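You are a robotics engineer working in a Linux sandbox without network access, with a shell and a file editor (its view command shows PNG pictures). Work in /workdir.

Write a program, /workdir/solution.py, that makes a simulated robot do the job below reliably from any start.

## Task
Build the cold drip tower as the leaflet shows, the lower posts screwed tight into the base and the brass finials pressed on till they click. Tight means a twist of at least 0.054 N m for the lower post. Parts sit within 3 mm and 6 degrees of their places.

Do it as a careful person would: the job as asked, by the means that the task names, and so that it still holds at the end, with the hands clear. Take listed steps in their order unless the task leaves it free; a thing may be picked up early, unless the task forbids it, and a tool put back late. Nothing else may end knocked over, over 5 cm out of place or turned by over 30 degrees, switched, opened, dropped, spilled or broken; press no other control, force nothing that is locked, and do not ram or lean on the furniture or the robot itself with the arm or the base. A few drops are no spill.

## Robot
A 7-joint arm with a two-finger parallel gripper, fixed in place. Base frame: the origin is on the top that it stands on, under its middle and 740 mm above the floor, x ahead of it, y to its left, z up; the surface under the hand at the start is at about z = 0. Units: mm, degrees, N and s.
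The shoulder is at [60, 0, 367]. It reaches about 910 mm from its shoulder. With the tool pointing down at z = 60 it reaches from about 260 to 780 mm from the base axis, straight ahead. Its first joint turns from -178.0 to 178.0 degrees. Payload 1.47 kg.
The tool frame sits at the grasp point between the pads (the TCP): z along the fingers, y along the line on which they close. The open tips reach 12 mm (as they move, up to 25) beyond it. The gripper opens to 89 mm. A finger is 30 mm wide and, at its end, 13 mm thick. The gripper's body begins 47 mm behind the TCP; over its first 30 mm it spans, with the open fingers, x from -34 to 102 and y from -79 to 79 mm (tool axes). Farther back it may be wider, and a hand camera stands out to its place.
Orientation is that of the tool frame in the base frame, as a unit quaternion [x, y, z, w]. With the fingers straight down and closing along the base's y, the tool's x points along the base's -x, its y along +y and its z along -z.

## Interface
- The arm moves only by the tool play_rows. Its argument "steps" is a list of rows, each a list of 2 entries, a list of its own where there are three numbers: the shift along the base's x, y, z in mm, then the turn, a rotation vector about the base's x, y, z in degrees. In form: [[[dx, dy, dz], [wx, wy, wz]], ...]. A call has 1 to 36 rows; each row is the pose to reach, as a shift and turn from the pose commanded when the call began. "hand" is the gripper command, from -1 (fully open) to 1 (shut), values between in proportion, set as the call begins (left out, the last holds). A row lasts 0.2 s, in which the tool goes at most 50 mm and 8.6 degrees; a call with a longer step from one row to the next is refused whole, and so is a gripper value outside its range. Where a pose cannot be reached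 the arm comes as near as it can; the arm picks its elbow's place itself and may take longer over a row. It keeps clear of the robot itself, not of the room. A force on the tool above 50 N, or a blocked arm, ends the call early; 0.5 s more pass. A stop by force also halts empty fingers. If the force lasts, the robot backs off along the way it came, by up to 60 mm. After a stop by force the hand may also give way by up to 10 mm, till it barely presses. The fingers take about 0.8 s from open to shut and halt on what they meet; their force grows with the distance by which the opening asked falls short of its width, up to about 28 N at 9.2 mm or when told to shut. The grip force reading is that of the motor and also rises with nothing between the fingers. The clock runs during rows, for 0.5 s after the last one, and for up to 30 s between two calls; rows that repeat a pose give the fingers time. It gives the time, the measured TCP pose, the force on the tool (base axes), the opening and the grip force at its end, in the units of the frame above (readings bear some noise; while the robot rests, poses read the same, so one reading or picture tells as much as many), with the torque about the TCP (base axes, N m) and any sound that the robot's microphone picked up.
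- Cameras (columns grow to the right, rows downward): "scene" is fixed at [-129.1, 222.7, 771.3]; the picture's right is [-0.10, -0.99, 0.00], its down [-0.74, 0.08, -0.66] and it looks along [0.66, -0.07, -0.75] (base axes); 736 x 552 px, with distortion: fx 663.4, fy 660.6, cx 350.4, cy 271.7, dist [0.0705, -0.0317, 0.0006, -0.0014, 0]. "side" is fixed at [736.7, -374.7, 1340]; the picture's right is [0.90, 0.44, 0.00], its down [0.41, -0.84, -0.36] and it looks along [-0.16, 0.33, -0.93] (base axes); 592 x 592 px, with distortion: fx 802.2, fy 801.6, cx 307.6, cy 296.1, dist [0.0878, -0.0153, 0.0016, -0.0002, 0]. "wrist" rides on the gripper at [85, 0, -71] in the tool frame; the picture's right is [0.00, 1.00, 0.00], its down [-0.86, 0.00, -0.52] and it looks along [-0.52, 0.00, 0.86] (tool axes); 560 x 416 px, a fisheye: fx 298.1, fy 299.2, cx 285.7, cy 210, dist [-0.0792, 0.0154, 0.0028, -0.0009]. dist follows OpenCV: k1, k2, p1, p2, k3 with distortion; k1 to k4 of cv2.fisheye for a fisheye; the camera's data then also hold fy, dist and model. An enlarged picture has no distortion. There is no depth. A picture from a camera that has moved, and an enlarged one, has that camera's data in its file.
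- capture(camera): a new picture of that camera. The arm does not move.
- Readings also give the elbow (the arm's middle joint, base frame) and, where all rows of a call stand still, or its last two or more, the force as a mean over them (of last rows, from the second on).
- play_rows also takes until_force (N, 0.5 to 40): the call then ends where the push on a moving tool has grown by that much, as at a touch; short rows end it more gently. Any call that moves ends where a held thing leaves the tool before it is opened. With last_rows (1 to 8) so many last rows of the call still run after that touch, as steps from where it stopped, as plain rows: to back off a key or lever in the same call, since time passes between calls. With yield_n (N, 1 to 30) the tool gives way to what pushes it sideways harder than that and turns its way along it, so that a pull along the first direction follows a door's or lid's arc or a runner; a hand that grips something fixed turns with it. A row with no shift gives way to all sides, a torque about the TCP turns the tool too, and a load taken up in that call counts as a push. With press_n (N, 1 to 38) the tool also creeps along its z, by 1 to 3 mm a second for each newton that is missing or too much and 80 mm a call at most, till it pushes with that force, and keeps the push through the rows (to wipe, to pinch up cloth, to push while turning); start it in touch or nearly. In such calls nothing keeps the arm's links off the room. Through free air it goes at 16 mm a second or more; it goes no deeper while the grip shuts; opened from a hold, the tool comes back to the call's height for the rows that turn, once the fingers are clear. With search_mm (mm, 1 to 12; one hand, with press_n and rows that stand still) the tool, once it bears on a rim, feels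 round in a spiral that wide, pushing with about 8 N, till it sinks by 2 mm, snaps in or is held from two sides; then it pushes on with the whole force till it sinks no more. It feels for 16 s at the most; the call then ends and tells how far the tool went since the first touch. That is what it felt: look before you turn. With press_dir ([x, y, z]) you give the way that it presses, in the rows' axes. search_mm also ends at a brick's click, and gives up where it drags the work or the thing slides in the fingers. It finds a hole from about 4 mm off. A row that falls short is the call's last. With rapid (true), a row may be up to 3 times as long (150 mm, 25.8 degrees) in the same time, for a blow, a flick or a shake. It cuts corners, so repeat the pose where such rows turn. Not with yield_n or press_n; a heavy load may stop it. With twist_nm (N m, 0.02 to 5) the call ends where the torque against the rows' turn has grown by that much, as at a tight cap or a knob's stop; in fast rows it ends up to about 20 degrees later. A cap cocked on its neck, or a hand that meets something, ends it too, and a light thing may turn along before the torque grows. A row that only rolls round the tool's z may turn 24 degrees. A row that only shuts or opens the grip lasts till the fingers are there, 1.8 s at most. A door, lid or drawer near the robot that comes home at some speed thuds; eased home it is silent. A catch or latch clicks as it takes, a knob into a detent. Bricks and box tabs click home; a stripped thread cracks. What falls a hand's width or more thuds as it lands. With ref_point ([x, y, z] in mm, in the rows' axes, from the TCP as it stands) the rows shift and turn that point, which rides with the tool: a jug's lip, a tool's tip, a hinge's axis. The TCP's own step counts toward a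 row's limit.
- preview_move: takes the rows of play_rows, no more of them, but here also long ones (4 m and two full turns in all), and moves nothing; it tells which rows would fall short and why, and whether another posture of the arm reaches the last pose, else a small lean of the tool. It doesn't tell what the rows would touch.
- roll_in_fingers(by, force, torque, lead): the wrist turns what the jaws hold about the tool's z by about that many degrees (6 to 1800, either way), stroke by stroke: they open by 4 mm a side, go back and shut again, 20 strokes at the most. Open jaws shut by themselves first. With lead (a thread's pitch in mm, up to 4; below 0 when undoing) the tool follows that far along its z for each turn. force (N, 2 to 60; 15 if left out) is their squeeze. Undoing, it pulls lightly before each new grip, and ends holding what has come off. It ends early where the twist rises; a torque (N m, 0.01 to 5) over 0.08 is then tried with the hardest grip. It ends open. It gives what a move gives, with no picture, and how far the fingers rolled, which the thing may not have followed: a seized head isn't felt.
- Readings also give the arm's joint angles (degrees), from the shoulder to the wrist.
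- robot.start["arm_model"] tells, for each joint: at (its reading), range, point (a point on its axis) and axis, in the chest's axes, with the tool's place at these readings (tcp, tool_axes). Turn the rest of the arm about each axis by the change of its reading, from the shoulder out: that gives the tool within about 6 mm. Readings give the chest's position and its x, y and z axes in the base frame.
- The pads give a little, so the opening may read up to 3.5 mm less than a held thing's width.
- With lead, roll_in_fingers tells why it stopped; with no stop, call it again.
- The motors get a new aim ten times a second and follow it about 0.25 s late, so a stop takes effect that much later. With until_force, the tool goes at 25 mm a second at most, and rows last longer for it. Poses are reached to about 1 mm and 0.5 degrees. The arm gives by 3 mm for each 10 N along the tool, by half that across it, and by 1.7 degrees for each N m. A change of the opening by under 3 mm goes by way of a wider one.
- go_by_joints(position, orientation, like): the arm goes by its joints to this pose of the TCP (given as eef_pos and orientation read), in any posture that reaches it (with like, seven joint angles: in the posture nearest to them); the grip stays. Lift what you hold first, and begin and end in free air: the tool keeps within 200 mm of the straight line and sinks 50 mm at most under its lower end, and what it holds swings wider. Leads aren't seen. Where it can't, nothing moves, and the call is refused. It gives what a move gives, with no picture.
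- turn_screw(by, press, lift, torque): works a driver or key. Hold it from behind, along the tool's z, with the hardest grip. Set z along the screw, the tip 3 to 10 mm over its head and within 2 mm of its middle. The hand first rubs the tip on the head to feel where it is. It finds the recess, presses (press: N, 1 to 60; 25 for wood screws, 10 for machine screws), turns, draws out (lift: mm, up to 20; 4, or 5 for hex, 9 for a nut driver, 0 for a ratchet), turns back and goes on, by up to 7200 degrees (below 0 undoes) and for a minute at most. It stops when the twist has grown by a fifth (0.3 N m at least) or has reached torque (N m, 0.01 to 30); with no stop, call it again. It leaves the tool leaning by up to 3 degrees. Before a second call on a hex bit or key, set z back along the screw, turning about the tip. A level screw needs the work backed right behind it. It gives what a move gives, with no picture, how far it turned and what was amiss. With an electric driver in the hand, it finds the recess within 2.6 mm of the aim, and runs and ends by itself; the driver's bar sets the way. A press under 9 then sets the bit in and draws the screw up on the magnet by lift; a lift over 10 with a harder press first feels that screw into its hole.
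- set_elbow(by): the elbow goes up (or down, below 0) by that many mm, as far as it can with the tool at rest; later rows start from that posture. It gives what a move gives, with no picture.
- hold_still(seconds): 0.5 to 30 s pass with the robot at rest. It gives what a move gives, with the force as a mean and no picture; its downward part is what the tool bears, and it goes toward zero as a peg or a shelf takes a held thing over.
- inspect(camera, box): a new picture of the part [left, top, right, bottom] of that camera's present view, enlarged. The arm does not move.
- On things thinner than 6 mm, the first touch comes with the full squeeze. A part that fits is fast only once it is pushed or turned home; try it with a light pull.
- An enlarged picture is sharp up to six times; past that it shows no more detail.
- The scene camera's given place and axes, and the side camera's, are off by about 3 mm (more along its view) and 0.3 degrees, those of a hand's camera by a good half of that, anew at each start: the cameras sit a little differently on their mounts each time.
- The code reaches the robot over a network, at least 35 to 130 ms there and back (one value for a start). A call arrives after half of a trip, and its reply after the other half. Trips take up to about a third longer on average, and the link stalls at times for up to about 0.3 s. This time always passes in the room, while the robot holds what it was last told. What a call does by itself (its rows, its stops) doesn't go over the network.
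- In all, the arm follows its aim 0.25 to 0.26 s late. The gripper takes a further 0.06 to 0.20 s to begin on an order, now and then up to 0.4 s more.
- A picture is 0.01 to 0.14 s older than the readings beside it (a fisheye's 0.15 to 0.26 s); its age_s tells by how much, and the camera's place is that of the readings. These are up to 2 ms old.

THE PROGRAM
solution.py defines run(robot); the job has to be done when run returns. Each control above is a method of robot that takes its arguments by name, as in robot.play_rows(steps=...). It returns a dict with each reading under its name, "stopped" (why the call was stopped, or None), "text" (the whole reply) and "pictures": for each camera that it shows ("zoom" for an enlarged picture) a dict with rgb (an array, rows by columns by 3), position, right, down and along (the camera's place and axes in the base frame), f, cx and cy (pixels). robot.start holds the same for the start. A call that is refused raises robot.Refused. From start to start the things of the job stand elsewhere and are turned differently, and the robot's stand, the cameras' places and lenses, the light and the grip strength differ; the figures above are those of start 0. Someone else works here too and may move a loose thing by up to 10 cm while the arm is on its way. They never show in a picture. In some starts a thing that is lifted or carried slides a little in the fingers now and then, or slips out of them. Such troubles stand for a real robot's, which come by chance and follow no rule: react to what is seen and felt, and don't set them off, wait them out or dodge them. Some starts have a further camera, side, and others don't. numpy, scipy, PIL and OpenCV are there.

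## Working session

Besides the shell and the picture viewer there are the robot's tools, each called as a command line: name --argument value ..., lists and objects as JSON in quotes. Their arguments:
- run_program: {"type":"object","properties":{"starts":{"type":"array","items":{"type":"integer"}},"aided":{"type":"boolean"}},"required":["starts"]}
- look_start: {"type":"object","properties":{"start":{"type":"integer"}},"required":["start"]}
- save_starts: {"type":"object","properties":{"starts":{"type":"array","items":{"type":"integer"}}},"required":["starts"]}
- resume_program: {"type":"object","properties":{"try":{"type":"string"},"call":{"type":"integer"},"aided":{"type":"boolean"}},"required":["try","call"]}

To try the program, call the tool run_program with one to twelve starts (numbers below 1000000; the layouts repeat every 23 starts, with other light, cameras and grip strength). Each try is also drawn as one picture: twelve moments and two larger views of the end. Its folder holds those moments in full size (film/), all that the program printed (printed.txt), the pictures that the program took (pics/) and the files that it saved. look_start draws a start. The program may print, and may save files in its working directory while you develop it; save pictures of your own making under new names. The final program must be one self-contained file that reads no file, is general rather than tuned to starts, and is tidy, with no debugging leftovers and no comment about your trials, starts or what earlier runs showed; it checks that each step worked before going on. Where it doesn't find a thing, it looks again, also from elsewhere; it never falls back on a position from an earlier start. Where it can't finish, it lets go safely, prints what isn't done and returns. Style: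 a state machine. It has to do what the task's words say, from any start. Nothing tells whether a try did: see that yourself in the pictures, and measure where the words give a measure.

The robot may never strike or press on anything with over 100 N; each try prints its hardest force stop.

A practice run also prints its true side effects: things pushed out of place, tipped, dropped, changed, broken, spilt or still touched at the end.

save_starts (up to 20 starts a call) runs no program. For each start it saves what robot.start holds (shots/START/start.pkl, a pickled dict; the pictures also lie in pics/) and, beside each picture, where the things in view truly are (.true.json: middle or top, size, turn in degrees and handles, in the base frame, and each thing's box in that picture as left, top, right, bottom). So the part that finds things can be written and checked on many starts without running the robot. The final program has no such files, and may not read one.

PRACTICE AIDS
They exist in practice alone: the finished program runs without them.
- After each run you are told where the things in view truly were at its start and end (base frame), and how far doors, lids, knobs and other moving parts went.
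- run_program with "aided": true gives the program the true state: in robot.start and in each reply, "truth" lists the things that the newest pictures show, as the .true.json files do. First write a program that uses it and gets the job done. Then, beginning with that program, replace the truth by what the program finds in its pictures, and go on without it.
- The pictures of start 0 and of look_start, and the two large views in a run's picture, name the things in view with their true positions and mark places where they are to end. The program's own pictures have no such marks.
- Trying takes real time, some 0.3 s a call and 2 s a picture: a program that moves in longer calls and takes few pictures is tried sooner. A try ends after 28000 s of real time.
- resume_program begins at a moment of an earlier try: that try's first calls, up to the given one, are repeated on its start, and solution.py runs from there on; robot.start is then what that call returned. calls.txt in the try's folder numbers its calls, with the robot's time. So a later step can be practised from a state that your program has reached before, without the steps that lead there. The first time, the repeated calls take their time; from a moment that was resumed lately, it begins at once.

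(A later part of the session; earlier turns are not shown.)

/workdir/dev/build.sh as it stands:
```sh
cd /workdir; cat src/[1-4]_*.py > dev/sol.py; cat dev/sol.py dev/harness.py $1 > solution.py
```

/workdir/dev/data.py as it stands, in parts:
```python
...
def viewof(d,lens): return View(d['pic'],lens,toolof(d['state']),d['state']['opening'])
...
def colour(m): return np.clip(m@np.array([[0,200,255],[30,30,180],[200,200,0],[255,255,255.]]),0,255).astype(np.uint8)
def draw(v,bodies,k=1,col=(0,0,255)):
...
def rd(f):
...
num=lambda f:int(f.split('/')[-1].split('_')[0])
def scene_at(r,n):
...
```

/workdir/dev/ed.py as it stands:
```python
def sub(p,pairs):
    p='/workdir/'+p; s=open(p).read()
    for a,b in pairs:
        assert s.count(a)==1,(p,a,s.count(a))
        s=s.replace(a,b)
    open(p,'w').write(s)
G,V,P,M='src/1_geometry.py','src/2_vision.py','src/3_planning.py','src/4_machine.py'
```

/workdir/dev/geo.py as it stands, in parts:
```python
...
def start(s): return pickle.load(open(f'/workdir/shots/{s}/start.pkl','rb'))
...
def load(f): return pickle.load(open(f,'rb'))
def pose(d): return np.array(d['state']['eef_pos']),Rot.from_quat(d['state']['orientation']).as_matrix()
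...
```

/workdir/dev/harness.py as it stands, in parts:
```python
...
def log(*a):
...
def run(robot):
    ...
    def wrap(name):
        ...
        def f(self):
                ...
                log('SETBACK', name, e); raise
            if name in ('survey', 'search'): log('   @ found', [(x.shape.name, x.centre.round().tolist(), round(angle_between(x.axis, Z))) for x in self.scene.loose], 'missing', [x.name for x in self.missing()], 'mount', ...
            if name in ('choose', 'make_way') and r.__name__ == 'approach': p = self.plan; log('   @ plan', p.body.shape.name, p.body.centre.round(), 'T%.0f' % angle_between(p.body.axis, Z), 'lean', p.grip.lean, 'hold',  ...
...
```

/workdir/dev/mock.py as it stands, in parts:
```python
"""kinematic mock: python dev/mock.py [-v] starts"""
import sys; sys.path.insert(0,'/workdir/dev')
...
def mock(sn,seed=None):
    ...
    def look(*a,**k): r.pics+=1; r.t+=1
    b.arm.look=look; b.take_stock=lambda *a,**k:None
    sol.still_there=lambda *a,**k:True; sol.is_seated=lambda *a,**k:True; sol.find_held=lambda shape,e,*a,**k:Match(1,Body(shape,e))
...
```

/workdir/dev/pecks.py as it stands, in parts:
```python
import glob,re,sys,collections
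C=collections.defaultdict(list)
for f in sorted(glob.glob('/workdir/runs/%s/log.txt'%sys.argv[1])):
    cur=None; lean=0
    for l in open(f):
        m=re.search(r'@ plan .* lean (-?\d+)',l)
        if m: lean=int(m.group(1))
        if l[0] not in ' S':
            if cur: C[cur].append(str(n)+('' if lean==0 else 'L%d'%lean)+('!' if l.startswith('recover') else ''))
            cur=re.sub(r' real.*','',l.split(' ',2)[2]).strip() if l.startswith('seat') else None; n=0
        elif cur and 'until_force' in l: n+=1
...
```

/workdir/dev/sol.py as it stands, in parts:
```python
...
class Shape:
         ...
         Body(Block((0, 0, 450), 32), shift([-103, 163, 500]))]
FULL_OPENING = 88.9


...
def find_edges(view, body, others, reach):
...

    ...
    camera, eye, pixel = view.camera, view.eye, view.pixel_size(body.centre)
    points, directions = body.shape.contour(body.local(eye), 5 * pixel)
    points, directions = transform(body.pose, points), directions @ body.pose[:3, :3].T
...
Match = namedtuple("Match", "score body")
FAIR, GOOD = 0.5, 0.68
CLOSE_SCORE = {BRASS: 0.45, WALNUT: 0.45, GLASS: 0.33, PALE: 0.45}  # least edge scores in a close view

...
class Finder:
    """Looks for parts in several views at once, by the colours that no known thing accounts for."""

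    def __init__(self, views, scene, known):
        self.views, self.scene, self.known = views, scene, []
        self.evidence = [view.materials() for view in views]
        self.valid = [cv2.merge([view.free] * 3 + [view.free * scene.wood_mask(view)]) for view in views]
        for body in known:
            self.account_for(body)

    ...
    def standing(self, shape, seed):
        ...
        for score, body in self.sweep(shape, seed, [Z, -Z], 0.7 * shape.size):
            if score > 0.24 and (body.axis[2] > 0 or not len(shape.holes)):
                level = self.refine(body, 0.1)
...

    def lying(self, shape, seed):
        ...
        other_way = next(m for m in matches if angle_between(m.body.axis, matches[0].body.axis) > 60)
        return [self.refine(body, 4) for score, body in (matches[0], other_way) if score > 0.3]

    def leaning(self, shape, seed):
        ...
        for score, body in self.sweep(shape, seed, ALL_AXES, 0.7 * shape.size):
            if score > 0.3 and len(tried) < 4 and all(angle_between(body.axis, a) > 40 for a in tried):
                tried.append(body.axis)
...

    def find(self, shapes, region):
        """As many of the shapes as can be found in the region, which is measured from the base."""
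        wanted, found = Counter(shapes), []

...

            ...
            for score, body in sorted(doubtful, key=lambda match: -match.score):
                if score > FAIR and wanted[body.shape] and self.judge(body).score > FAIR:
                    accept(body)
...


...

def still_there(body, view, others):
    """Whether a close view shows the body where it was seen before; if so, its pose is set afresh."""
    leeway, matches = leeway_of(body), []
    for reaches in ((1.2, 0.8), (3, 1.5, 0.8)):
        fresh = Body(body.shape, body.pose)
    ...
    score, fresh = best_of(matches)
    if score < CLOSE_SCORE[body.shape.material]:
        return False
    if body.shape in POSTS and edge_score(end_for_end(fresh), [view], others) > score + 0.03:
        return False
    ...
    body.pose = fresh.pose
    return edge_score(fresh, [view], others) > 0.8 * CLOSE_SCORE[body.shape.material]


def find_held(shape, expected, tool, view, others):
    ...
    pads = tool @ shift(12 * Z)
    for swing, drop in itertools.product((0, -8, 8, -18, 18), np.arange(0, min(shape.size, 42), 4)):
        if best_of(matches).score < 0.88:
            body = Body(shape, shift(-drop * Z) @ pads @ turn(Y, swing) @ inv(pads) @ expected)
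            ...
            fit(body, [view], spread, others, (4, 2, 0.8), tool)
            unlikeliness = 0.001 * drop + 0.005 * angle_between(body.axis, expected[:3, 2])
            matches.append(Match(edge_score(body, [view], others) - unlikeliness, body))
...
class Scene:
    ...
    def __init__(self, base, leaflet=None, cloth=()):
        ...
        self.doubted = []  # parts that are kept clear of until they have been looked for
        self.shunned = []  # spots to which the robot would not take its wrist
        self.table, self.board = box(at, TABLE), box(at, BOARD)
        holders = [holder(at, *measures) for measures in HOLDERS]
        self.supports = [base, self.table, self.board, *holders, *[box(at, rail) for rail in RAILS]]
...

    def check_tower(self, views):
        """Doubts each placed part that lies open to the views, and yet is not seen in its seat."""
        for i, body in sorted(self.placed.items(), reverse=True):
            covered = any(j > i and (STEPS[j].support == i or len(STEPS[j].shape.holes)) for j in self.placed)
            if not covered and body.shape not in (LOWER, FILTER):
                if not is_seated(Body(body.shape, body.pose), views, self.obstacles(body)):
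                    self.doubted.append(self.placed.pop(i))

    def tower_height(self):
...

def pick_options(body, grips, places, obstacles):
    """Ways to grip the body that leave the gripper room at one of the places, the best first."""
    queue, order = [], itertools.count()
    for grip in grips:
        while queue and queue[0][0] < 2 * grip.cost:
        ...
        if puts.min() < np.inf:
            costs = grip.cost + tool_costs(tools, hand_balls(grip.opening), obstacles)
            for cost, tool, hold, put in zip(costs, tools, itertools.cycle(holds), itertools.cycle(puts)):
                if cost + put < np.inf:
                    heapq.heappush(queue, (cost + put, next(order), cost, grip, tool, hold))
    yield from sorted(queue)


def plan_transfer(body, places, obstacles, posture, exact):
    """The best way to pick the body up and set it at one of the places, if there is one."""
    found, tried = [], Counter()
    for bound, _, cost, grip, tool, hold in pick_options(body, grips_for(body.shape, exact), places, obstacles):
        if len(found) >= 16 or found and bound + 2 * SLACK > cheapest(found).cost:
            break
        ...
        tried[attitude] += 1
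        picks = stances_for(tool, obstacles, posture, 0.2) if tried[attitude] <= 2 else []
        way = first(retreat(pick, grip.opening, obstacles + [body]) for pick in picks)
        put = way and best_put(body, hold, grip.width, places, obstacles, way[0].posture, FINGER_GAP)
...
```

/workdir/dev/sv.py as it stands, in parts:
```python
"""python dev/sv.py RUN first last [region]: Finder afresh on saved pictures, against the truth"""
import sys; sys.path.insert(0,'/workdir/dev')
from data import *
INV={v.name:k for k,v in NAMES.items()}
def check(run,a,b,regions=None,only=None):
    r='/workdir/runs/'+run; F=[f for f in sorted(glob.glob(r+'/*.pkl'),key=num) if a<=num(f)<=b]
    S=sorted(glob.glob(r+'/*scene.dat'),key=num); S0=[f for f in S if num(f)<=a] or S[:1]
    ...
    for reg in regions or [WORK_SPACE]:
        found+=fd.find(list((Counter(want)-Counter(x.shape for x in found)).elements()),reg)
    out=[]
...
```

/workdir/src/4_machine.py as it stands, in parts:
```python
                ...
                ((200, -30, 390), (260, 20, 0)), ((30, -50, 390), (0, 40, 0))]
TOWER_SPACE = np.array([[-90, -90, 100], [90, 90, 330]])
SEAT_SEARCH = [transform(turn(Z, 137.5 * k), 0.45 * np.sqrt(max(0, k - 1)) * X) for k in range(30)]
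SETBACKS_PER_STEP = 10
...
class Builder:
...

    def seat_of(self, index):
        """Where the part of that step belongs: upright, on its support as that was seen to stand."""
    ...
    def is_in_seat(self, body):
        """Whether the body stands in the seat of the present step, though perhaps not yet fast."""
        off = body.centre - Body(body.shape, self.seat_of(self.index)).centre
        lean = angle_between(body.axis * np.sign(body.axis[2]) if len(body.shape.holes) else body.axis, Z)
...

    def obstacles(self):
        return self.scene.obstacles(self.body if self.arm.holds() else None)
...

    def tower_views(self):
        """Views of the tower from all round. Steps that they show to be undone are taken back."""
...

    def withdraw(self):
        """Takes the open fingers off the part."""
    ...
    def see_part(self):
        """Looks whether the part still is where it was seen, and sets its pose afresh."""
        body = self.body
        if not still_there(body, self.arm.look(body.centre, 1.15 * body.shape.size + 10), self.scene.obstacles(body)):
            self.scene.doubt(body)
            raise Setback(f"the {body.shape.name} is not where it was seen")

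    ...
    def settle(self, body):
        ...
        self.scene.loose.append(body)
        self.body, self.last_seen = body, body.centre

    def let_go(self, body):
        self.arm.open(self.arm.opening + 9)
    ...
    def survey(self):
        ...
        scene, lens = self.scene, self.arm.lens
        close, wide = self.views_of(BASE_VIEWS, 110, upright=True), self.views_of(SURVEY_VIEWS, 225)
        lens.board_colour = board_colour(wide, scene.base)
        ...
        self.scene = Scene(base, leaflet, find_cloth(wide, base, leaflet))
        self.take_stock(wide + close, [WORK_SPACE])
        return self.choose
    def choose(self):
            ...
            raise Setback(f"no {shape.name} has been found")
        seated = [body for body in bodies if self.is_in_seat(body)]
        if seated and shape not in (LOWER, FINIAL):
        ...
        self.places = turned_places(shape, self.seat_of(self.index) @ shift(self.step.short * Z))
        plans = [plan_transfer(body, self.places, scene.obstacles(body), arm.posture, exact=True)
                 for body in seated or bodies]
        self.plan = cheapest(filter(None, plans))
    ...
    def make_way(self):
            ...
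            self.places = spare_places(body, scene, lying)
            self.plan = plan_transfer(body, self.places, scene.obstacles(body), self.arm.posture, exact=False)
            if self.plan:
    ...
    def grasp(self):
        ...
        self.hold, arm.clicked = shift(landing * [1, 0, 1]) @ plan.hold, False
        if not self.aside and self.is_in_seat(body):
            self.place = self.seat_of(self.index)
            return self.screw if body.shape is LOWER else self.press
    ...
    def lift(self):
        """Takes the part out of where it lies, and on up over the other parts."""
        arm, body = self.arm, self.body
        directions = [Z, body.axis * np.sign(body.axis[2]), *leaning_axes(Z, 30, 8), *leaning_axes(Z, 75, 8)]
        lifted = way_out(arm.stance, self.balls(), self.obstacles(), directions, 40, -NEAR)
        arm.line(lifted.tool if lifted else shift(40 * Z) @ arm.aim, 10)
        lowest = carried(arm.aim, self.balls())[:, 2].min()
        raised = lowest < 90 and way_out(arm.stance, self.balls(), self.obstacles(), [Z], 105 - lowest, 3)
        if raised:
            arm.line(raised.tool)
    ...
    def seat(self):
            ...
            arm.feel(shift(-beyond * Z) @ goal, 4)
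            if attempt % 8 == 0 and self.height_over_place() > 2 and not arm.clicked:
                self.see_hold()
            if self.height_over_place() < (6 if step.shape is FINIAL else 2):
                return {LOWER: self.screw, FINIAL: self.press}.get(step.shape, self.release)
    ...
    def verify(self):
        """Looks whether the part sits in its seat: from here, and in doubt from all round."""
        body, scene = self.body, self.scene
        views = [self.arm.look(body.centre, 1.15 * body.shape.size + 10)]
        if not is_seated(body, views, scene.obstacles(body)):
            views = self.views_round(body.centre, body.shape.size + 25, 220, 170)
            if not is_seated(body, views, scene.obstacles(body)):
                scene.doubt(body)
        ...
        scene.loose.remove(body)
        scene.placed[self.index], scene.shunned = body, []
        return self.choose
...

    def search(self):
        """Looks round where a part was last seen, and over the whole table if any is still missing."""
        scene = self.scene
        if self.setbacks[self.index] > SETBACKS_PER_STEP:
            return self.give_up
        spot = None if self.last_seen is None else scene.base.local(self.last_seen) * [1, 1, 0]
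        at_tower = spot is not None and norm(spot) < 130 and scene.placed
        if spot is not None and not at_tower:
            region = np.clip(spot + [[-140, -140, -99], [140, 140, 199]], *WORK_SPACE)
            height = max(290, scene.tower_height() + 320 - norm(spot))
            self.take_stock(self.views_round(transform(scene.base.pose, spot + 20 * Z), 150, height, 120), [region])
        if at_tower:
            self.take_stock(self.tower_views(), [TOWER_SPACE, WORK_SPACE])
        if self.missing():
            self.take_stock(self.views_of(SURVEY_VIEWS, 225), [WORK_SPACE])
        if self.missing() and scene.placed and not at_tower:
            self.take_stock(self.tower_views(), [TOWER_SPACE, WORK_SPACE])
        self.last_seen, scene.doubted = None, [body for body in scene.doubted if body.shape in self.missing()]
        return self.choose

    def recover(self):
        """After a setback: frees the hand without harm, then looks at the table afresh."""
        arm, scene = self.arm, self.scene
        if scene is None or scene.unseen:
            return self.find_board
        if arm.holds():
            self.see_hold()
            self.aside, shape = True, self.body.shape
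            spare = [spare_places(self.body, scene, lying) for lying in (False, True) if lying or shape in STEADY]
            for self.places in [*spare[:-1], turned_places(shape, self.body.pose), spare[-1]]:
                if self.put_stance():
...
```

View /workdir/tmp/m.png

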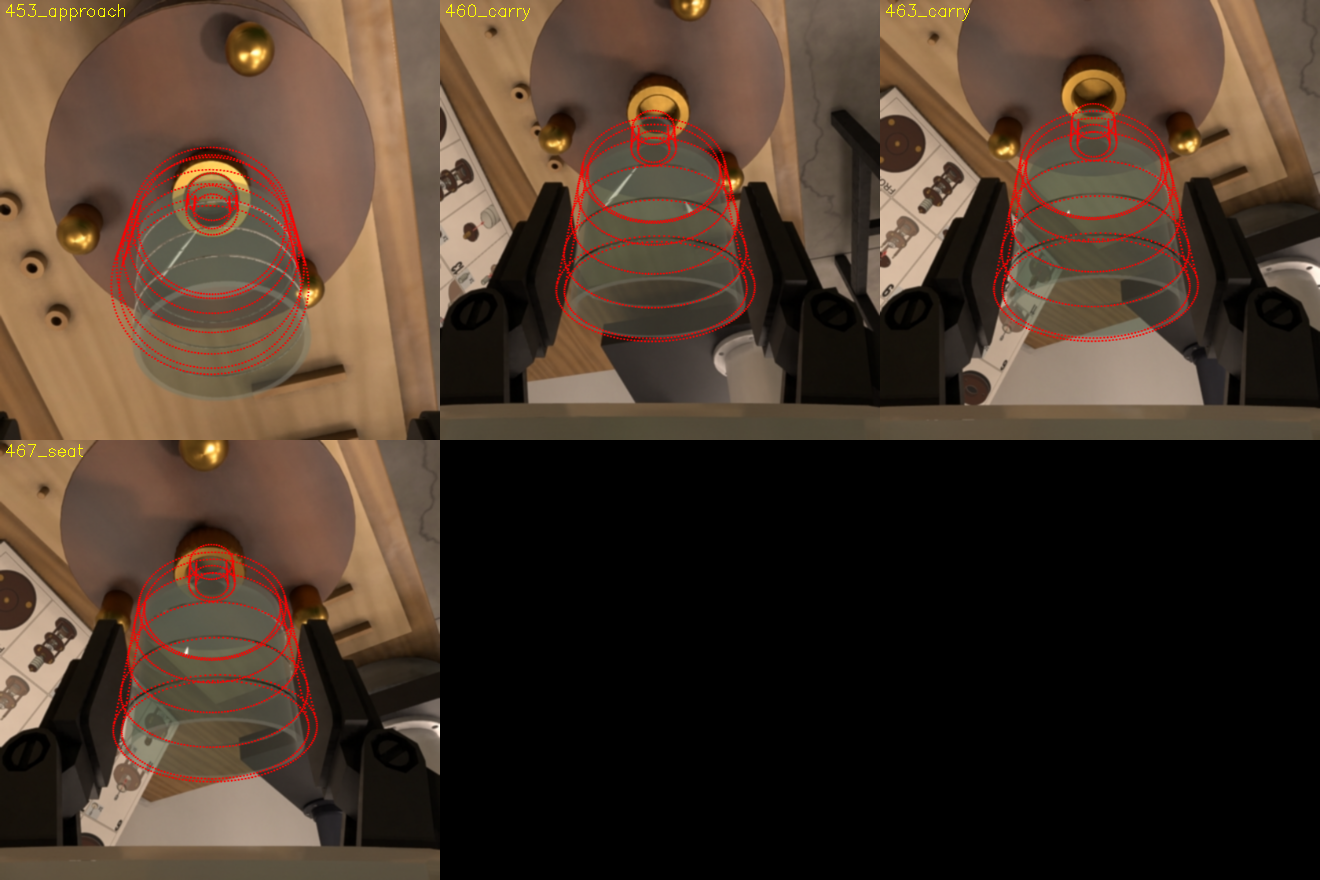

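```bash
cd /workdir; export OMP_NUM_THREADS=1; cat > tmp/e.py <<'EOF'
import sys; sys.path.insert(0,'/workdir/dev')
from ed import *
sub(V,[('''    for swing, drop in itertools.product((0, -8, 8, -18, 18), np.arange(0, min(shape.size, 42), 4)):
''','''    drops = [*np.arange(0, min(shape.size, 42), 4), -4, -8]
    for swing, drop in itertools.product((0, -8, 8, -18, 18), drops):
'''),('0.001 * drop +','0.001 * abs(drop) +')])
EOF
python tmp/e.py; sh dev/build.sh; ls runs/030_start34/*search.pkl | xargs -n1 basename | cut -c1-3 | tr '\n' ' '; echo; ls runs/02[78]*/*review.pkl | tr '\n' ' '; cat > tmp/d.py <<'EOF'
import sys; sys.path.insert(0,'/workdir/dev')
from sv import *
sc,V,T,fd,found=check('030_start31',132,141,[np.array([[0,0,0],[9,9,9]])],only=['lower post'])
print([(t['centre'],t['tilt']) for t in T if t['name']=='lower post'])
for reg in TOWER_SPACE,WORK_SPACE:
  for seed in fd.seeds(LOWER,reg,8):
    if norm(seed[:2]-[403,-399])<60:
        M=fd.sweep(LOWER,seed,ALL_AXES,.7*LOWER.size); print(seed.round(),[(round(float(m.score),2),m.body.centre.round().tolist(),m.body.axis.round(2).tolist()) for m in M[:3]])
        for m in M[:2]:
            m=fd.refine(m.body,10); print('  ',round(m.score,2),m.body.centre.round().tolist(),round(angle_between(m.body.axis,Z)),round(fd.gap_under(m.body),1),round(fd.colour_score(m.body),2))
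cv2.imwrite('/workdir/tmp/m.png',cv2.resize(np.vstack([np.hstack([draw(v,[]) for v in V]),np.hstack([colour(e*va) for e,va in zip(fd.evidence,fd.valid)])]),None,fx=.6,fy=.6,interpolation=cv2.INTER_AREA))
EOF
python tmp/d.py
```

```text
143 146 149 152 156 159 162 165 168 174 177 180 244 248 251 254 392 396 399 402 405 409 412 415 418 421 424 428 431 434 437 440 443 446 449 452 455 459 462 465 468 471 474 477 480 483 486 490 493 496 499 502 505 508 511 514 518 522 525 528 531 534 537 540 543 546 550 553 556 559 562 565 568 571 574 577 580 583 586 589 592 595 598 601 604 607 
runs/027_start33/497_review.pkl runs/027_start33/500_review.pkl runs/027_start33/503_review.pkl runs/027_start33/506_review.pkl runs/027_start48/503_review.pkl runs/027_start48/506_review.pkl runs/027_start48/509_review.pkl runs/027_start48/512_review.pkl runs/027_start50/529_review.pkl runs/027_start50/532_review.pkl runs/027_start50/535_review.pkl runs/027_start50/538_review.pkl runs/028_start26/901_review.pkl runs/028_start26/904_review.pkl runs/028_start26/907_review.pkl runs/028_start26/910_review.pkl 030_start31 132 141 4 views; missing ['lower post'] [] cpu 1
[([341.0, -352.0, 83.0], 0), ([403.0, -399.0, 84.0], 25)]
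[ 397. -381.  123.] [(0.18, [391.0, -406.0, 85.0], [0.17, 0.56, 0.81]), (0.15, [410.0, -406.0, 79.0], [0.32, -0.49, -0.81]), (0.14, [403.0, -406.0, 85.0], [-0.17, 0.56, 0.81])]
   0.38 [389.0, -406.0, 85.0] 32 1.2 0.34
   0.69 [404.0, -399.0, 83.0] 25 -0.1 0.53
[ 400. -386.  109.] [(0.17, [388.0, -405.0, 90.0], [0.17, 0.56, 0.81]), (0.16, [412.0, -405.0, 78.0], [0.32, -0.49, -0.81]), (0.15, [419.0, -399.0, 84.0], [-0.44, 0.38, 0.81])]
   0.43 [398.0, -401.0, 84.0] 28 -2.9 0.49
   0.69 [404.0, -399.0, 83.0] 25 -0.1 0.53
```

View /workdir/tmp/m.png

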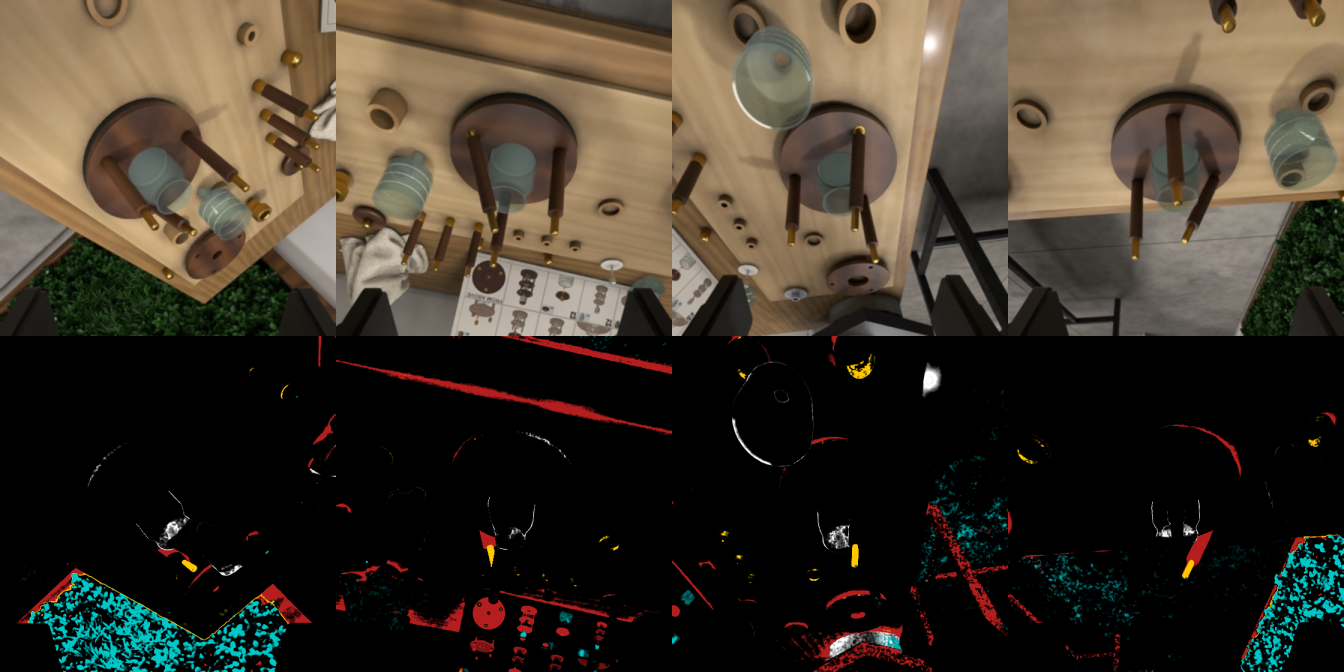

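```bash
cd /workdir; export OMP_NUM_THREADS=1; ls runs/030_start31/*search.pkl | xargs -n1 basename | cut -c1-3 | tail -14| tr '\n' ' '; cat > tmp/d.py <<'EOF'
import sys; sys.path.insert(0,'/workdir/dev')
from sv import *
sc,V,T,fd,found=check('030_start31',284,301,only=['lower post'])
for b in found: fd=Finder(V,sc,[k for k in fd.known if k is not b]); print(fd.judge(b).score,fd.colour_score(b),len(b.views))
def seat_of(sc,index):
    step,base=STEPS[index],sc.base; seat=shift(nominal_foot(index))
    if step.support is not None: seat[:2,3]=base.local(transform(sc.placed[step.support].pose,step.offset.clip(0)+step.entry*Z))[:2]
    return base.pose@seat
for run,a,b in [('030_start31',132,141),('030_start34',143,152),('030_start34',244,254),('030_start34',392,402),('028_start26',278,287),('028_start26',349,358),('028_start26',673,683),('028_start26',774,783),('027_start33',497,506),('027_start48',503,512),('028_start26',901,910)]:
    r='/workdir/runs/'+run; F=[f for f in sorted(glob.glob(r+'/*.pkl'),key=num) if a<=num(f)<=b]; sc,lens,_=scene_at(r,a); V=[viewof(rd(f),lens) for f in F]; n=len(sc.placed); out=[]
    for i in range(max(0,n-3),min(18,n+1)):
        full=dict(sc.placed); sc.placed={k:v for k,v in full.items() if k!=i}
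        fd=Finder(V,sc,sc.inlays+sc.parts()); body=Body(STEPS[i].shape,seat_of(sc,i)); b2=Body(body.shape,body.pose)
        fit(b2,V,[0.5,0.5,0.7,0.4,0.4,0.5],fd.known,(1.5,.8)); s=fd.judge(b2).score
        out.append('%s%s j%.2f c%.2f e%.2f g%.1f'%('' if i<n else 'NEXT ',body.shape.name[:6],s,fd.colour_score(b2),edge_score(b2,V,fd.known),fd.gap_under(b2))); sc.placed=full
    print(run,a,len(V),' | '.join(out),flush=True)
EOF
python tmp/d.py
```

```text
276 279 282 285 288 291 294 297 300 303 306 309 312 315 030_start31 284 301 6 views; missing ['lower post'] [] cpu 21
030_start31 132 4 carafe j0.78 c0.94 e0.54 g0.0 | lower  j0.77 c0.75 e0.79 g0.0 | lower  j0.79 c0.81 e0.78 g0.1 | NEXT lower  j0.09 c-0.01 e0.16 g-0.7
030_start34 143 4 lower  j0.69 c0.44 e0.85 g0.0 | lower  j0.53 c0.31 e0.68 g-0.1 | lower  j0.75 c0.56 e0.89 g-0.0 | NEXT wide s j0.04 c0.00 e0.12 g5.2
030_start34 244 4 lower  j0.47 c0.13 e0.69 g-0.4 | wide s j0.62 c0.54 e0.73 g5.7 | ground j0.75 c0.89 e0.53 g0.6 | NEXT filter j-0.18 c-0.76 e0.20 g-1.3
030_start34 392 4 upper  j0.28 c0.06 e0.43 g1.2 | upper  j0.27 c0.03 e0.42 g0.7 | upper  j0.27 c0.02 e0.44 g0.1 | NEXT narrow j0.72 c0.68 e0.80 g5.3
028_start26 278 4 carafe j0.85 c0.96 e0.65 g0.2 | lower  j0.81 c0.78 e0.83 g-0.1 | NEXT lower  j0.10 c-0.01 e0.17 g-1.4
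028_start26 349 4 carafe j0.83 c0.95 e0.62 g0.1 | lower  j0.84 c0.84 e0.84 g-0.1 | lower  j0.80 c0.75 e0.82 g0.3 | NEXT lower  j0.08 c-0.03 e0.14 g-0.3
028_start26 673 4 upper  j0.47 c0.14 e0.69 g0.0 | upper  j0.50 c0.16 e0.73 g0.0 | narrow j0.75 c0.73 e0.82 g5.3 | NEXT finial j0.16 c0.00 e0.27 g1.5
028_start26 774 3 narrow j0.62 c0.38 e0.87 g5.6 | finial j0.00 c0.00 e0.00 g0.0 | finial j0.74 c0.58 e0.84 g0.6 | NEXT finial j0.00 c0.00 e0.00 g0.1
027_start33 497 4 valve j0.65 c0.60 e0.69 g0.2 | water  j0.78 c0.95 e0.54 g-0.6 | lid j0.75 c0.75 e0.76 g-0.6
027_start48 503 4 valve j0.65 c0.57 e0.70 g0.1 | water  j0.80 c0.94 e0.57 g-0.3 | lid j0.78 c0.75 e0.80 g-0.3
028_start26 901 4 valve j0.62 c0.55 e0.67 g0.6 | water  j0.80 c0.96 e0.56 g0.0 | lid j0.76 c0.73 e0.78 g-0.2
```

```bash
cd /workdir; cat > tmp/h.py <<'EOF'
import glob,re,collections
C=collections.defaultdict(list)
for f in sorted(glob.glob('/workdir/runs/02[6-8]*/log.txt')+glob.glob('/workdir/runs/03*/log.txt')):
    cur=None
    for l in open(f):
        if l[0] not in ' S':
            if cur and Z and not l.startswith('recover'): C[cur]+=[round(z-Z[-1]) for z in Z[:-1]]
            cur=re.sub(r' real.*','',l.split(' ',2)[2]).strip() if l.startswith('seat') else None; Z=[]
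        elif cur and 'until_force' in l: Z.append(float(re.search(r'\} \[[^,]*, [^,]*, ([^\]]*)\]',l).group(1)))
for k,v in C.items(): print(k,sorted(collections.Counter(v).items()))
EOF
python tmp/h.py; python dev/pecks.py '030*'; python - <<'EOF'
import pickle,numpy as np
for s in range(0,23,3):
    d=pickle.load(open(f'/workdir/shots/{s}/start.pkl','rb')); print(np.round(np.array(d['pictures']['wrist']['position'])-d['eef_pos'],1),end=' ')
EOF
```

```text
carafe [(4, 2), (5, 4), (6, 1), (7, 2), (8, 1), (9, 1)]
lower post [(6, 7), (7, 16), (17, 4), (18, 21)]
wide shelf [(12, 1), (21, 3), (22, 2), (23, 6)]
grounds glass [(20, 3), (22, 2), (23, 1)]
filter [(4, 1)]
spreader []
upper post [(9, 1), (10, 3), (11, 1), (12, 4), (13, 4), (14, 8), (15, 1), (16, 1)]
narrow shelf [(13, 1), (14, 2), (15, 11), (16, 1), (17, 1), (19, 4), (20, 1)]
finial []
valve []
water glass []
lid []
carafe 3 1 2 1
lower post 1 1 1 1 1 1 1 2 1 1 1 1L75
wide shelf 5 1 1
grounds glass 1 1 1L-60
filter 1 1 1L-30
spreader 1L-15 1 1
upper post 2 2 1 4 1 1 1 1 1
narrow shelf 10L-45 1L45
finial 1L15 1L-15 1 1 1
[-85.1  -0.4  70.1] [-85.    0.5  70.2] [-85.1  -0.5  70.3] [-85.9  -0.1  70. ] [-84.5  -0.4  70.5] [-85.1  -0.4  70.4] [-85.1   0.6  70.2] [-85.   -0.1  70.3] 
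```

```bash
cd /workdir; cat > tmp/e.py <<'EOF'
import sys; sys.path.insert(0,'/workdir/dev')
from ed import *
sub(G,[('FULL_OPENING = 88.9\n','CAMERA = np.array([85, 0, -71])\nFULL_OPENING = 88.9\n')])
sub(V,[
('body.shape.contour(body.local(eye), 5 * pixel)','body.shape.contour(body.local(eye), min(5 * pixel, body.shape.size / 5))'),
('FAIR, GOOD = 0.5, 0.68\n','FAIR, SURE, GOOD = 0.5, 0.62, 0.68\n'),
('''    """Looks for parts in several views at once, by the colours that no known thing accounts for."""

    def __init__(self, views, scene, known):
        self.views, self.scene, self.known = views, scene, []
''','''    """Looks for parts in several views at once, by the colours that no known thing accounts for.

    A pose whose colours suit it less well than the gate is not looked at closely.
    """

    def __init__(self, views, scene, known, gate=0.27):
        self.views, self.scene, self.known, self.gate = views, scene, [], gate
'''),
('if score > 0.24 and (body.axis[2] > 0','if score > self.gate and (body.axis[2] > 0'),
('(matches[0], other_way) if score > 0.3]','(matches[0], other_way) if score > self.gate]'),
('if score > 0.3 and len(tried) < 4','if score > self.gate and len(tried) < 4'),
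('''    def find(self, shapes, region):
        """As many of the shapes as can be found in the region, which is measured from the base."""
''','''    def find(self, shapes, region, least):
        """Those of the shapes that are found with that score in the region, measured from the base."""
'''),
('if score > FAIR and wanted[body.shape] and self.judge(body).score > FAIR:','if score > least and wanted[body.shape] and self.judge(body).score > least:'),
('''def still_there(body, view, others):
    """Whether a close view shows the body where it was seen before; if so, its pose is set afresh."""
    leeway, matches = leeway_of(body), []
''','''def still_there(body, view, others, strictness):
    """Whether a close view shows the body where it was seen before; if so, its pose is set afresh."""
    least, leeway, matches = strictness * CLOSE_SCORE[body.shape.material], leeway_of(body), []
'''),
('''    if score < CLOSE_SCORE[body.shape.material]:
        return False
    if body.shape in POSTS''','''    if score < least:
        return False
    if body.shape in POSTS'''),
('''others) > 0.8 * CLOSE_SCORE[body.shape.material]
''','''others) > 0.8 * least
'''),
('''        self.shunned = []  # spots to which the robot would not take its wrist
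''','''        self.shunned = []  # spots to which the robot would not take its wrist
        self.tried = []  # the poses of the tool at which it was to grip a part, in the present step
'''),
('''    def check_tower(self, views):
        """Doubts each placed part that lies open to the views, and yet is not seen in its seat."""
        for i, body in sorted(self.placed.items(), reverse=True):
            covered = any(j > i and (STEPS[j].support == i or len(STEPS[j].shape.holes)) for j in self.placed)
            if not covered and body.shape not in (LOWER, FILTER):
                if not is_seated(Body(body.shape, body.pose), views, self.obstacles(body)):
                    self.doubted.append(self.placed.pop(i))
''','''    def lies_open(self, index):
        """Whether the part placed in that step could be knocked off, with nothing over it."""
        covered = any(i > index and (STEPS[i].support == index or len(STEPS[i].shape.holes)) for i in self.placed)
        return not covered and STEPS[index].shape not in (LOWER, FILTER)

    def seat(self, index):
        """Where the part of that step belongs: upright, on its support as that was seen to stand."""
        step, seat = STEPS[index], shift(nominal_foot(index))
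        if step.support in self.placed:
            mouth = step.offset.clip(0) + step.entry * Z
            seat[:2, 3] = self.base.local(transform(self.placed[step.support].pose, mouth))[:2]
        return self.base.pose @ seat

    def in_seat(self, body, index):
        """Whether the body stands in the seat of that step, though perhaps not yet fast."""
        off = body.centre - Body(body.shape, self.seat(index)).centre
        lean = angle_between(body.axis * np.sign(body.axis[2]) if len(body.shape.holes) else body.axis, Z)
        return norm(off[:2]) < 2.5 and abs(off[2]) < (6 if body.shape in (LOWER, FINIAL) else 2.2) and lean < 5

    def missing(self):
        return list((Counter(step.shape for step in STEPS)
                     - Counter(body.shape for body in self.parts())).elements())

    def take_stock(self, views, regions, least, **options):
        """Brings the list of loose parts up to date with the views."""
        finder = Finder(views, self, self.inlays + list(self.placed.values()), **options)
        for body in list(self.loose):
            if sum(finder.sees(body, view) for view in views) >= 2 and not finder.confirms(body):
                self.doubt(body)
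            else:
                finder.account_for(body)
        for region in regions:
            self.loose += finder.find(self.missing(), region, least)
'''),
])
sub(P,[
('''def pick_options(body, grips, places, obstacles):
    """Ways to grip the body that leave the gripper room at one of the places, the best first."""
    queue, order = [], itertools.count()
''','''def pick_options(body, grips, places, scene):
    """Ways to grip the body that leave the gripper room at one of the places, the best first.

    They cost more where something would stand between the camera and the body, and where they
    are like one that has been tried.
    """
    obstacles, queue, order = scene.obstacles(body), [], itertools.count()
'''),
('''            costs = grip.cost + tool_costs(tools, hand_balls(grip.opening), obstacles)
''','''            costs = grip.cost + tool_costs(tools, hand_balls(grip.opening), obstacles)
            sight = np.linspace(CAMERA - 30 * Z, Body(body.shape, grip.hold).centre, 14)[:-3]
            costs += 2 * (clearance(carried(tools, np.c_[sight, [6] * len(sight)]), obstacles) < 0)
            for other in scene.tried:
                costs += 1.5 * (norm(tools[:, :3] - other[:3], axis=1) < [0.6, 0.6, 0.6, 25]).all(1)
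'''),
('''def plan_transfer(body, places, obstacles, posture, exact):
    """The best way to pick the body up and set it at one of the places, if there is one."""
    found, tried = [], Counter()
''','''def plan_transfer(body, places, scene, posture, exact):
    """The best way to pick the body up and set it at one of the places, if there is one."""
    obstacles, found, tried = scene.obstacles(body), [], Counter()
'''),
('exact), places, obstacles):\n        if len(found) >= 16 or','exact), places, scene):\n        if len(found) >= 30 or'),
('''        picks = stances_for(tool, obstacles, posture, 0.2) if tried[attitude] <= 2 else []
''','''        if tried[attitude] > 2 or sum(plan.grip.lean == grip.lean for plan in found) >= 10:
            continue
        picks = stances_for(tool, obstacles, posture, 0.2)
'''),
])
s=open('/workdir/'+M).read()
a=s.index('    def seat_of(self, index):'); b=s.index('    def obstacles(self):')
s=s[:a]+s[b:]
a=s.index('    def tower_views(self):'); b=s.index('    def withdraw(self):')
s=s[:a]+'''    def table_views(self):
        return self.views_of(SURVEY_VIEWS, 225)

    def tower_views(self):
        top = self.scene.tower_height()
        middle = transform(self.scene.base.pose, top / 2 * Z)
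        return self.views_round(middle, 110 + top / 3, 200 + top / 6, 250, 4)

    def check_tower(self, views):
        """Tells whether the views show the tower whole. A step whose part is found elsewhere is taken back."""
        scene, further = self.scene, []
        for index, body in sorted(scene.placed.items(), reverse=True):
            if scene.lies_open(index) and not is_seated(Body(body.shape, body.pose), views, scene.obstacles(body)):
                further = further or self.table_views()
                finder = Finder(views + further, scene, scene.inlays + scene.parts(body))
                found = first(finder.find([body.shape], region, SURE) for region in EVERYWHERE)
                if found and not scene.in_seat(found[0], index):
                    del scene.placed[index]
                    scene.loose += found
        return not further

'''+s[b:]
a=s.index('    def search(self):'); b=s.index('    def recover(self):')
s=s[:a]+'''    def search(self):
        """Looks round where a part was last seen, and then wherever else a missing one may be."""
        scene, views, round_tower = self.scene, [], []
        if self.setbacks[self.index] > SETBACKS_PER_STEP:
            return self.give_up
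        spot = None if self.last_seen is None else scene.base.local(self.last_seen) * [1, 1, 0]
        if spot is not None and norm(spot) < 130:
            round_tower = self.tower_views()
            scene.take_stock(round_tower, EVERYWHERE, SURE)
        elif spot is not None:
            height = max(290, scene.tower_height() + 320 - norm(spot))
            views = self.views_round(transform(scene.base.pose, spot + 20 * Z), 150, height, 120)
            scene.take_stock(views, [np.clip(spot + [[-140, -140, -99], [140, 140, 199]], *WORK_SPACE)], SURE)
        if scene.missing():
            views += self.table_views()
            scene.take_stock(views, [WORK_SPACE], SURE)
        if scene.missing() and not round_tower:
            round_tower = self.tower_views()
            scene.take_stock(round_tower, EVERYWHERE, SURE)
        if self.index is not None and self.step.shape in scene.missing():
            fallen_in = Body(self.step.shape, scene.seat(self.index))
            scene.loose += [fallen_in] * is_seated(fallen_in, round_tower, scene.obstacles())
        if scene.missing():
            scene.take_stock(views + round_tower, EVERYWHERE, FAIR, gate=0.12)
        if round_tower:
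            self.check_tower(round_tower)
        self.last_seen, scene.doubted = None, [body for body in scene.doubted if body.shape in scene.missing()]
        return self.choose

'''+s[b:]
s=s.replace('self.seat_of(self.index)','self.scene.seat(self.index)')
open('/workdir/'+M,'w').write(s)
sub(M,[
('''TOWER_SPACE = np.array([[-90, -90, 100], [90, 90, 330]])
''','''EVERYWHERE = (np.array([[-90, -90, 100], [90, 90, 330]]), WORK_SPACE)  # on the tower, and on the table
'''),
('''        body = self.body
        if not still_there(body, self.arm.look(body.centre, 1.15 * body.shape.size + 10), self.scene.obstacles(body)):
            self.scene.doubt(body)
''','''        body, scene = self.body, self.scene
        view = self.arm.look(body.centre, 1.15 * body.shape.size + 10)
        if not still_there(body, view, scene.obstacles(body), 1 - 0.3 * ramp(len(scene.tried), 2, 5)):
            scene.doubt(body)
'''),
('self.views_of(BASE_VIEWS, 110, upright=True), self.views_of(SURVEY_VIEWS, 225)','self.views_of(BASE_VIEWS, 110, upright=True), self.table_views()'),
('        self.take_stock(wide + close, [WORK_SPACE])','        self.scene.take_stock(wide + close, [WORK_SPACE], FAIR)'),
('if self.is_in_seat(body)]','if scene.in_seat(body, self.index)]'),
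('turned_places(shape, self.scene.seat(self.index) @','turned_places(shape, scene.seat(self.index) @'),
('''scene.obstacles(body), arm.posture, exact=True)
                 for body in seated or bodies]''','''scene, arm.posture, exact=True) for body in seated or bodies]'''),
('scene.obstacles(body), self.arm.posture, exact=False)','scene, self.arm.posture, exact=False)'),
('        seat = self.scene.seat(self.index)[:3, 3]','        seat = scene.seat(self.index)[:3, 3]'),
('''        self.body, self.last_seen = body, body.centre
        if self.arm.opening >''','''        self.body, self.last_seen = body, body.centre
        self.scene.tried.append(body.pose @ inv(plan.hold))
        if self.arm.opening >'''),
('self.is_in_seat(body):\n            self.place','self.scene.in_seat(body, self.index):\n            self.place'),
('''        """Takes the part out of where it lies, and on up over the other parts."""
        arm, body = self.arm, self.body
        directions = [Z, body.axis * np.sign(body.axis[2]), *leaning_axes(Z, 30, 8), *leaning_axes(Z, 75, 8)]
        lifted = way_out(arm.stance, self.balls(), self.obstacles(), directions, 40, -NEAR)
        arm.line(lifted.tool if lifted else shift(40 * Z) @ arm.aim, 10)
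        lowest = carried(arm.aim, self.balls())[:, 2].min()
        raised = lowest < 90 and way_out(arm.stance, self.balls(), self.obstacles(), [Z], 105 - lowest, 3)
''','''        """Takes the part out of where it lies, away from the table's edge, and up over the other parts."""
        arm, body, base = self.arm, self.body, self.scene.base
        balls, obstacles = self.balls(), self.obstacles()
        at_edge = base.local(arm.aim[:3, 3])[1] < TABLE[0, 1] + 80 and arm.aim[2, 3] < 100
        low = at_edge and way_out(arm.stance, balls, obstacles, [Z], 18, -1)
        inward = transform(base.pose @ turn(Z, np.array([0, 25, -25, 50, -50])), [Y + 0.2 * Z, 0 * Z])
        inland = low and way_out(low, balls, obstacles, inward[:, 0] - inward[:, 1], 90, 3)
        if inland:
            arm.line(low.tool, 10)
            arm.line(inland.tool, 20)
        else:
            directions = [Z, body.axis * np.sign(body.axis[2]), *leaning_axes(Z, 30, 8), *leaning_axes(Z, 75, 8)]
            lifted = way_out(arm.stance, balls, obstacles, directions, 40, -NEAR)
            arm.line(lifted.tool if lifted else shift(40 * Z) @ arm.aim, 10)
        lowest = carried(arm.aim, balls)[:, 2].min()
        raised = lowest < 90 and way_out(arm.stance, balls, obstacles, [Z], 105 - lowest, 3)
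'''),
('self.height_over_place() > 2 and not arm.clicked','self.height_over_place() > 3 and not arm.clicked'),
('(6 if step.shape is FINIAL else 2)','(6 if step.shape is FINIAL else 3)'),
('        post.pose = self.scene.seat(self.index)','        post.pose = scene.seat(self.index)'),
('scene.placed[self.index], scene.shunned = body, []','scene.placed[self.index], scene.shunned, scene.tried = body, [], []'),
('''        self.tower_views()
        if self.missing():
            self.last_seen = self.scene.base.centre
            raise Setback("a part has come off the tower")
        return self.finish
''','''        if not self.check_tower(self.tower_views()):
            self.last_seen = None
            raise Setback("a part of the tower is not seen in its seat")
        return self.finish
'''),
])
sub('dev/harness.py',[("[x.name for x in self.missing()]","[x.name for x in self.scene.missing()]")])
sub('dev/mock.py',[("b.take_stock=lambda *a,**k:None","sc.take_stock=lambda *a,**k:None")])
sub('dev/sv.py',[(".elements()),reg)",".elements()),reg,least)"),("only=None):","only=None,least=FAIR,**o):"),("+keep)\n","+keep,**o)\n")])
EOF
python tmp/e.py; sed -i 's/        inward = transform(base.pose @ turn(Z, np.array(\[0, 25, -25, 50, -50\])), \[Y + 0.2 \* Z, 0 \* Z\])/        inward = (base.pose @ turn(Z, np.array([0, 25, -25, 50, -50])))[:, :3, 1] + 0.2 * Z/; s/inward\[:, 0\] - inward\[:, 1\], 90, 3/inward, 90, 3/' src/4_machine.py; sh dev/build.sh; grep -n "inward" src/4_machine.py; export OMP_NUM_THREADS=1; cat > tmp/d.py <<'EOF'
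import sys; sys.path.insert(0,'/workdir/dev')
from sv import *
check('030_start31',132,141,EVERYWHERE,only=['lower post'],least=SURE)
check('030_start31',132,159,EVERYWHERE,only=['lower post'],gate=.12)
check('030_start31',288,315,EVERYWHERE,only=['lower post'],gate=.12)
check('028_start30',359,387,EVERYWHERE,only=['lower post'],gate=.12)
check('028_start28',204,231,EVERYWHERE,only=['lower post'],gate=.12)
check('030_start35',500,545,EVERYWHERE,only=['valve'],gate=.12)
EOF
(timeout 570 python tmp/d.py > tmp/a.txt 2>&1 &); timeout 570 python dev/sv.py 027_start50 027_start33 030_start31 030_start32 030_start34 030_start35; sleep 60; cat tmp/a.txt
```

```text
390:        inward = (base.pose @ turn(Z, np.array([0, 25, -25, 50, -50])))[:, :3, 1] + 0.2 * Z
391:        inland = low and way_out(low, balls, obstacles, inward, 90, 3)
027_start50 5 30 9 views; missing [] ['lower post [505. 193.  77.] T0 err 49.7 dT 0', 'finial [684. -93.   9.] T84 err 204.8 dT 84'] cpu 60
027_start33 5 30 9 views; missing [] ['lower post [505. 193.  76.] T0 err 50.4 dT 0', 'finial [436. 149.  25.] T0 err 332.5 dT 0'] cpu 37
030_start31 4 30 9 views; missing [] ['grounds glass [363.  50.  24.] T79 err 4.0 dT 1', 'lower post [ 424. -149.   73.] T0 err 3.0 dT 0', 'lower post [ 459. -185.   74.] T0 err 2.5 dT 0', 'lower post [ 495. -220.   74.] T0 err 50.9 dT 0', 'lid [ 706. -385.   25.] T0 err 2.4 dT 0', 'spreader [257. -23.  21.] T0 err 2.3 dT 0', 'finial [ 495. -121.   10.] T0 err 139.8 dT 0'] cpu 63
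030_start32 4 29 9 views; missing [] ['wide shelf [ 184. -168.   28.] T0 err 2.2 dT 0', 'water glass [ 646. -261.   41.] T0 err 2.4 dT 0', 'lower post [ 494. -220.   75.] T0 err 49.8 dT 0', 'lid [ 730. -472.   25.] T0 err 2.1 dT 0', 'spreader [277.  -7.  21.] T0 err 2.4 dT 0', 'finial [ 553. -194.   12.] T0 err 150.4 dT 0'] cpu 44
030_start34 4 29 9 views; missing [] ['lower post [ 494. -221.   75.] T0 err 50.8 dT 0', 'finial [ 515. -142.    5.] T84 err 83.4 dT 84'] cpu 46
030_start35 5 30 9 views; missing [] ['grounds glass [613. 302.  25.] T79 err 2.2 dT 1', 'lower post [504. 193.  76.] T0 err 49.2 dT 0', 'lid [773. 141.  25.] T0 err 2.0 dT 0', 'finial [247. 139.  24.] T0 err 99.3 dT 0'] cpu 49
030_start31 132 141 4 views; missing ['lower post'] [] cpu 20
030_start31 132 159 9 views; missing ['lower post'] [] cpu 93
030_start31 288 315 10 views; missing ['lower post'] [] cpu 134
028_start30 359 387 10 views; missing [] ['lower post [ 411. -422.   72.] T180 err 100.2 dT 180'] cpu 4
028_start28 204 231 10 views; missing [] ['lower post [656.  59.  19.] T90 err 1.3 dT 0'] cpu 107
030_start35 500 545 15 views; missing ['valve'] [] cpu 3
```

```bash
cd /workdir; export OMP_NUM_THREADS=1; cat > tmp/d.py <<'EOF'
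import sys; sys.path.insert(0,'/workdir/dev')
from sv import *
for a,b in ((132,159),(288,315)):
  sc,V,T,fd,found=check('030_start31',a,b,[np.array([[0,0,0],[9,9,9]])],only=['lower post'],gate=.12)
  for reg in EVERYWHERE:
    for k,seed in enumerate(fd.seeds(LOWER,reg,8)):
      if norm(seed[:2]-[403,-399])<60:
        M=fd.sweep(LOWER,seed,ALL_AXES,.7*LOWER.size); print(k,seed.round(),[(round(float(m.score),2),m.body.centre.round().tolist(),m.body.axis.round(2).tolist()) for m in M[:3]])
        for m in fd.leaning(LOWER,seed):
            print('  ',round(m.score,2),m.body.centre.round().tolist(),round(angle_between(m.body.axis,Z)),round(fd.gap_under(m.body),1),round(fd.colour_score(m.body),2))
  body=posed(LOWER,np.array([404,-399,83.]),unit([-7,24,56])); m=fd.refine(body,4); print('truth',m.score,m.body.centre,fd.colour_score(m.body),fd.sweep(LOWER,m.body.centre,[m.body.axis],5)[0].score)
cv2.imwrite('/workdir/tmp/m.png',cv2.resize(np.vstack([np.hstack([draw(v,[]) for v in V[:6]]),np.hstack([colour(e*va) for e,va in zip(fd.evidence[:6],fd.valid)])]),None,fx=.5,fy=.5,interpolation=cv2.INTER_AREA))
EOF
python tmp/d.py
```

```text
030_start31 132 159 9 views; missing ['lower post'] [] cpu 2
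0 [ 397. -381.  123.] [(0.12, [391.0, -406.0, 85.0], [0.17, 0.56, 0.81]), (0.11, [410.0, -406.0, 79.0], [0.32, -0.49, -0.81]), (0.1, [416.0, -399.0, 79.0], [-0.44, 0.38, 0.81])]
   0.34 [399.0, -402.0, 83.0] 29 -2.9 0.37
truth 0.6460124017649141 [ 403.52 -399.06   82.98] 0.40402846756651534 0.14936858
030_start31 288 315 10 views; missing ['lower post'] [] cpu 2
truth 0.6047970045751003 [ 403.42 -398.95   82.93] 0.339711292773969 0.13464794
```

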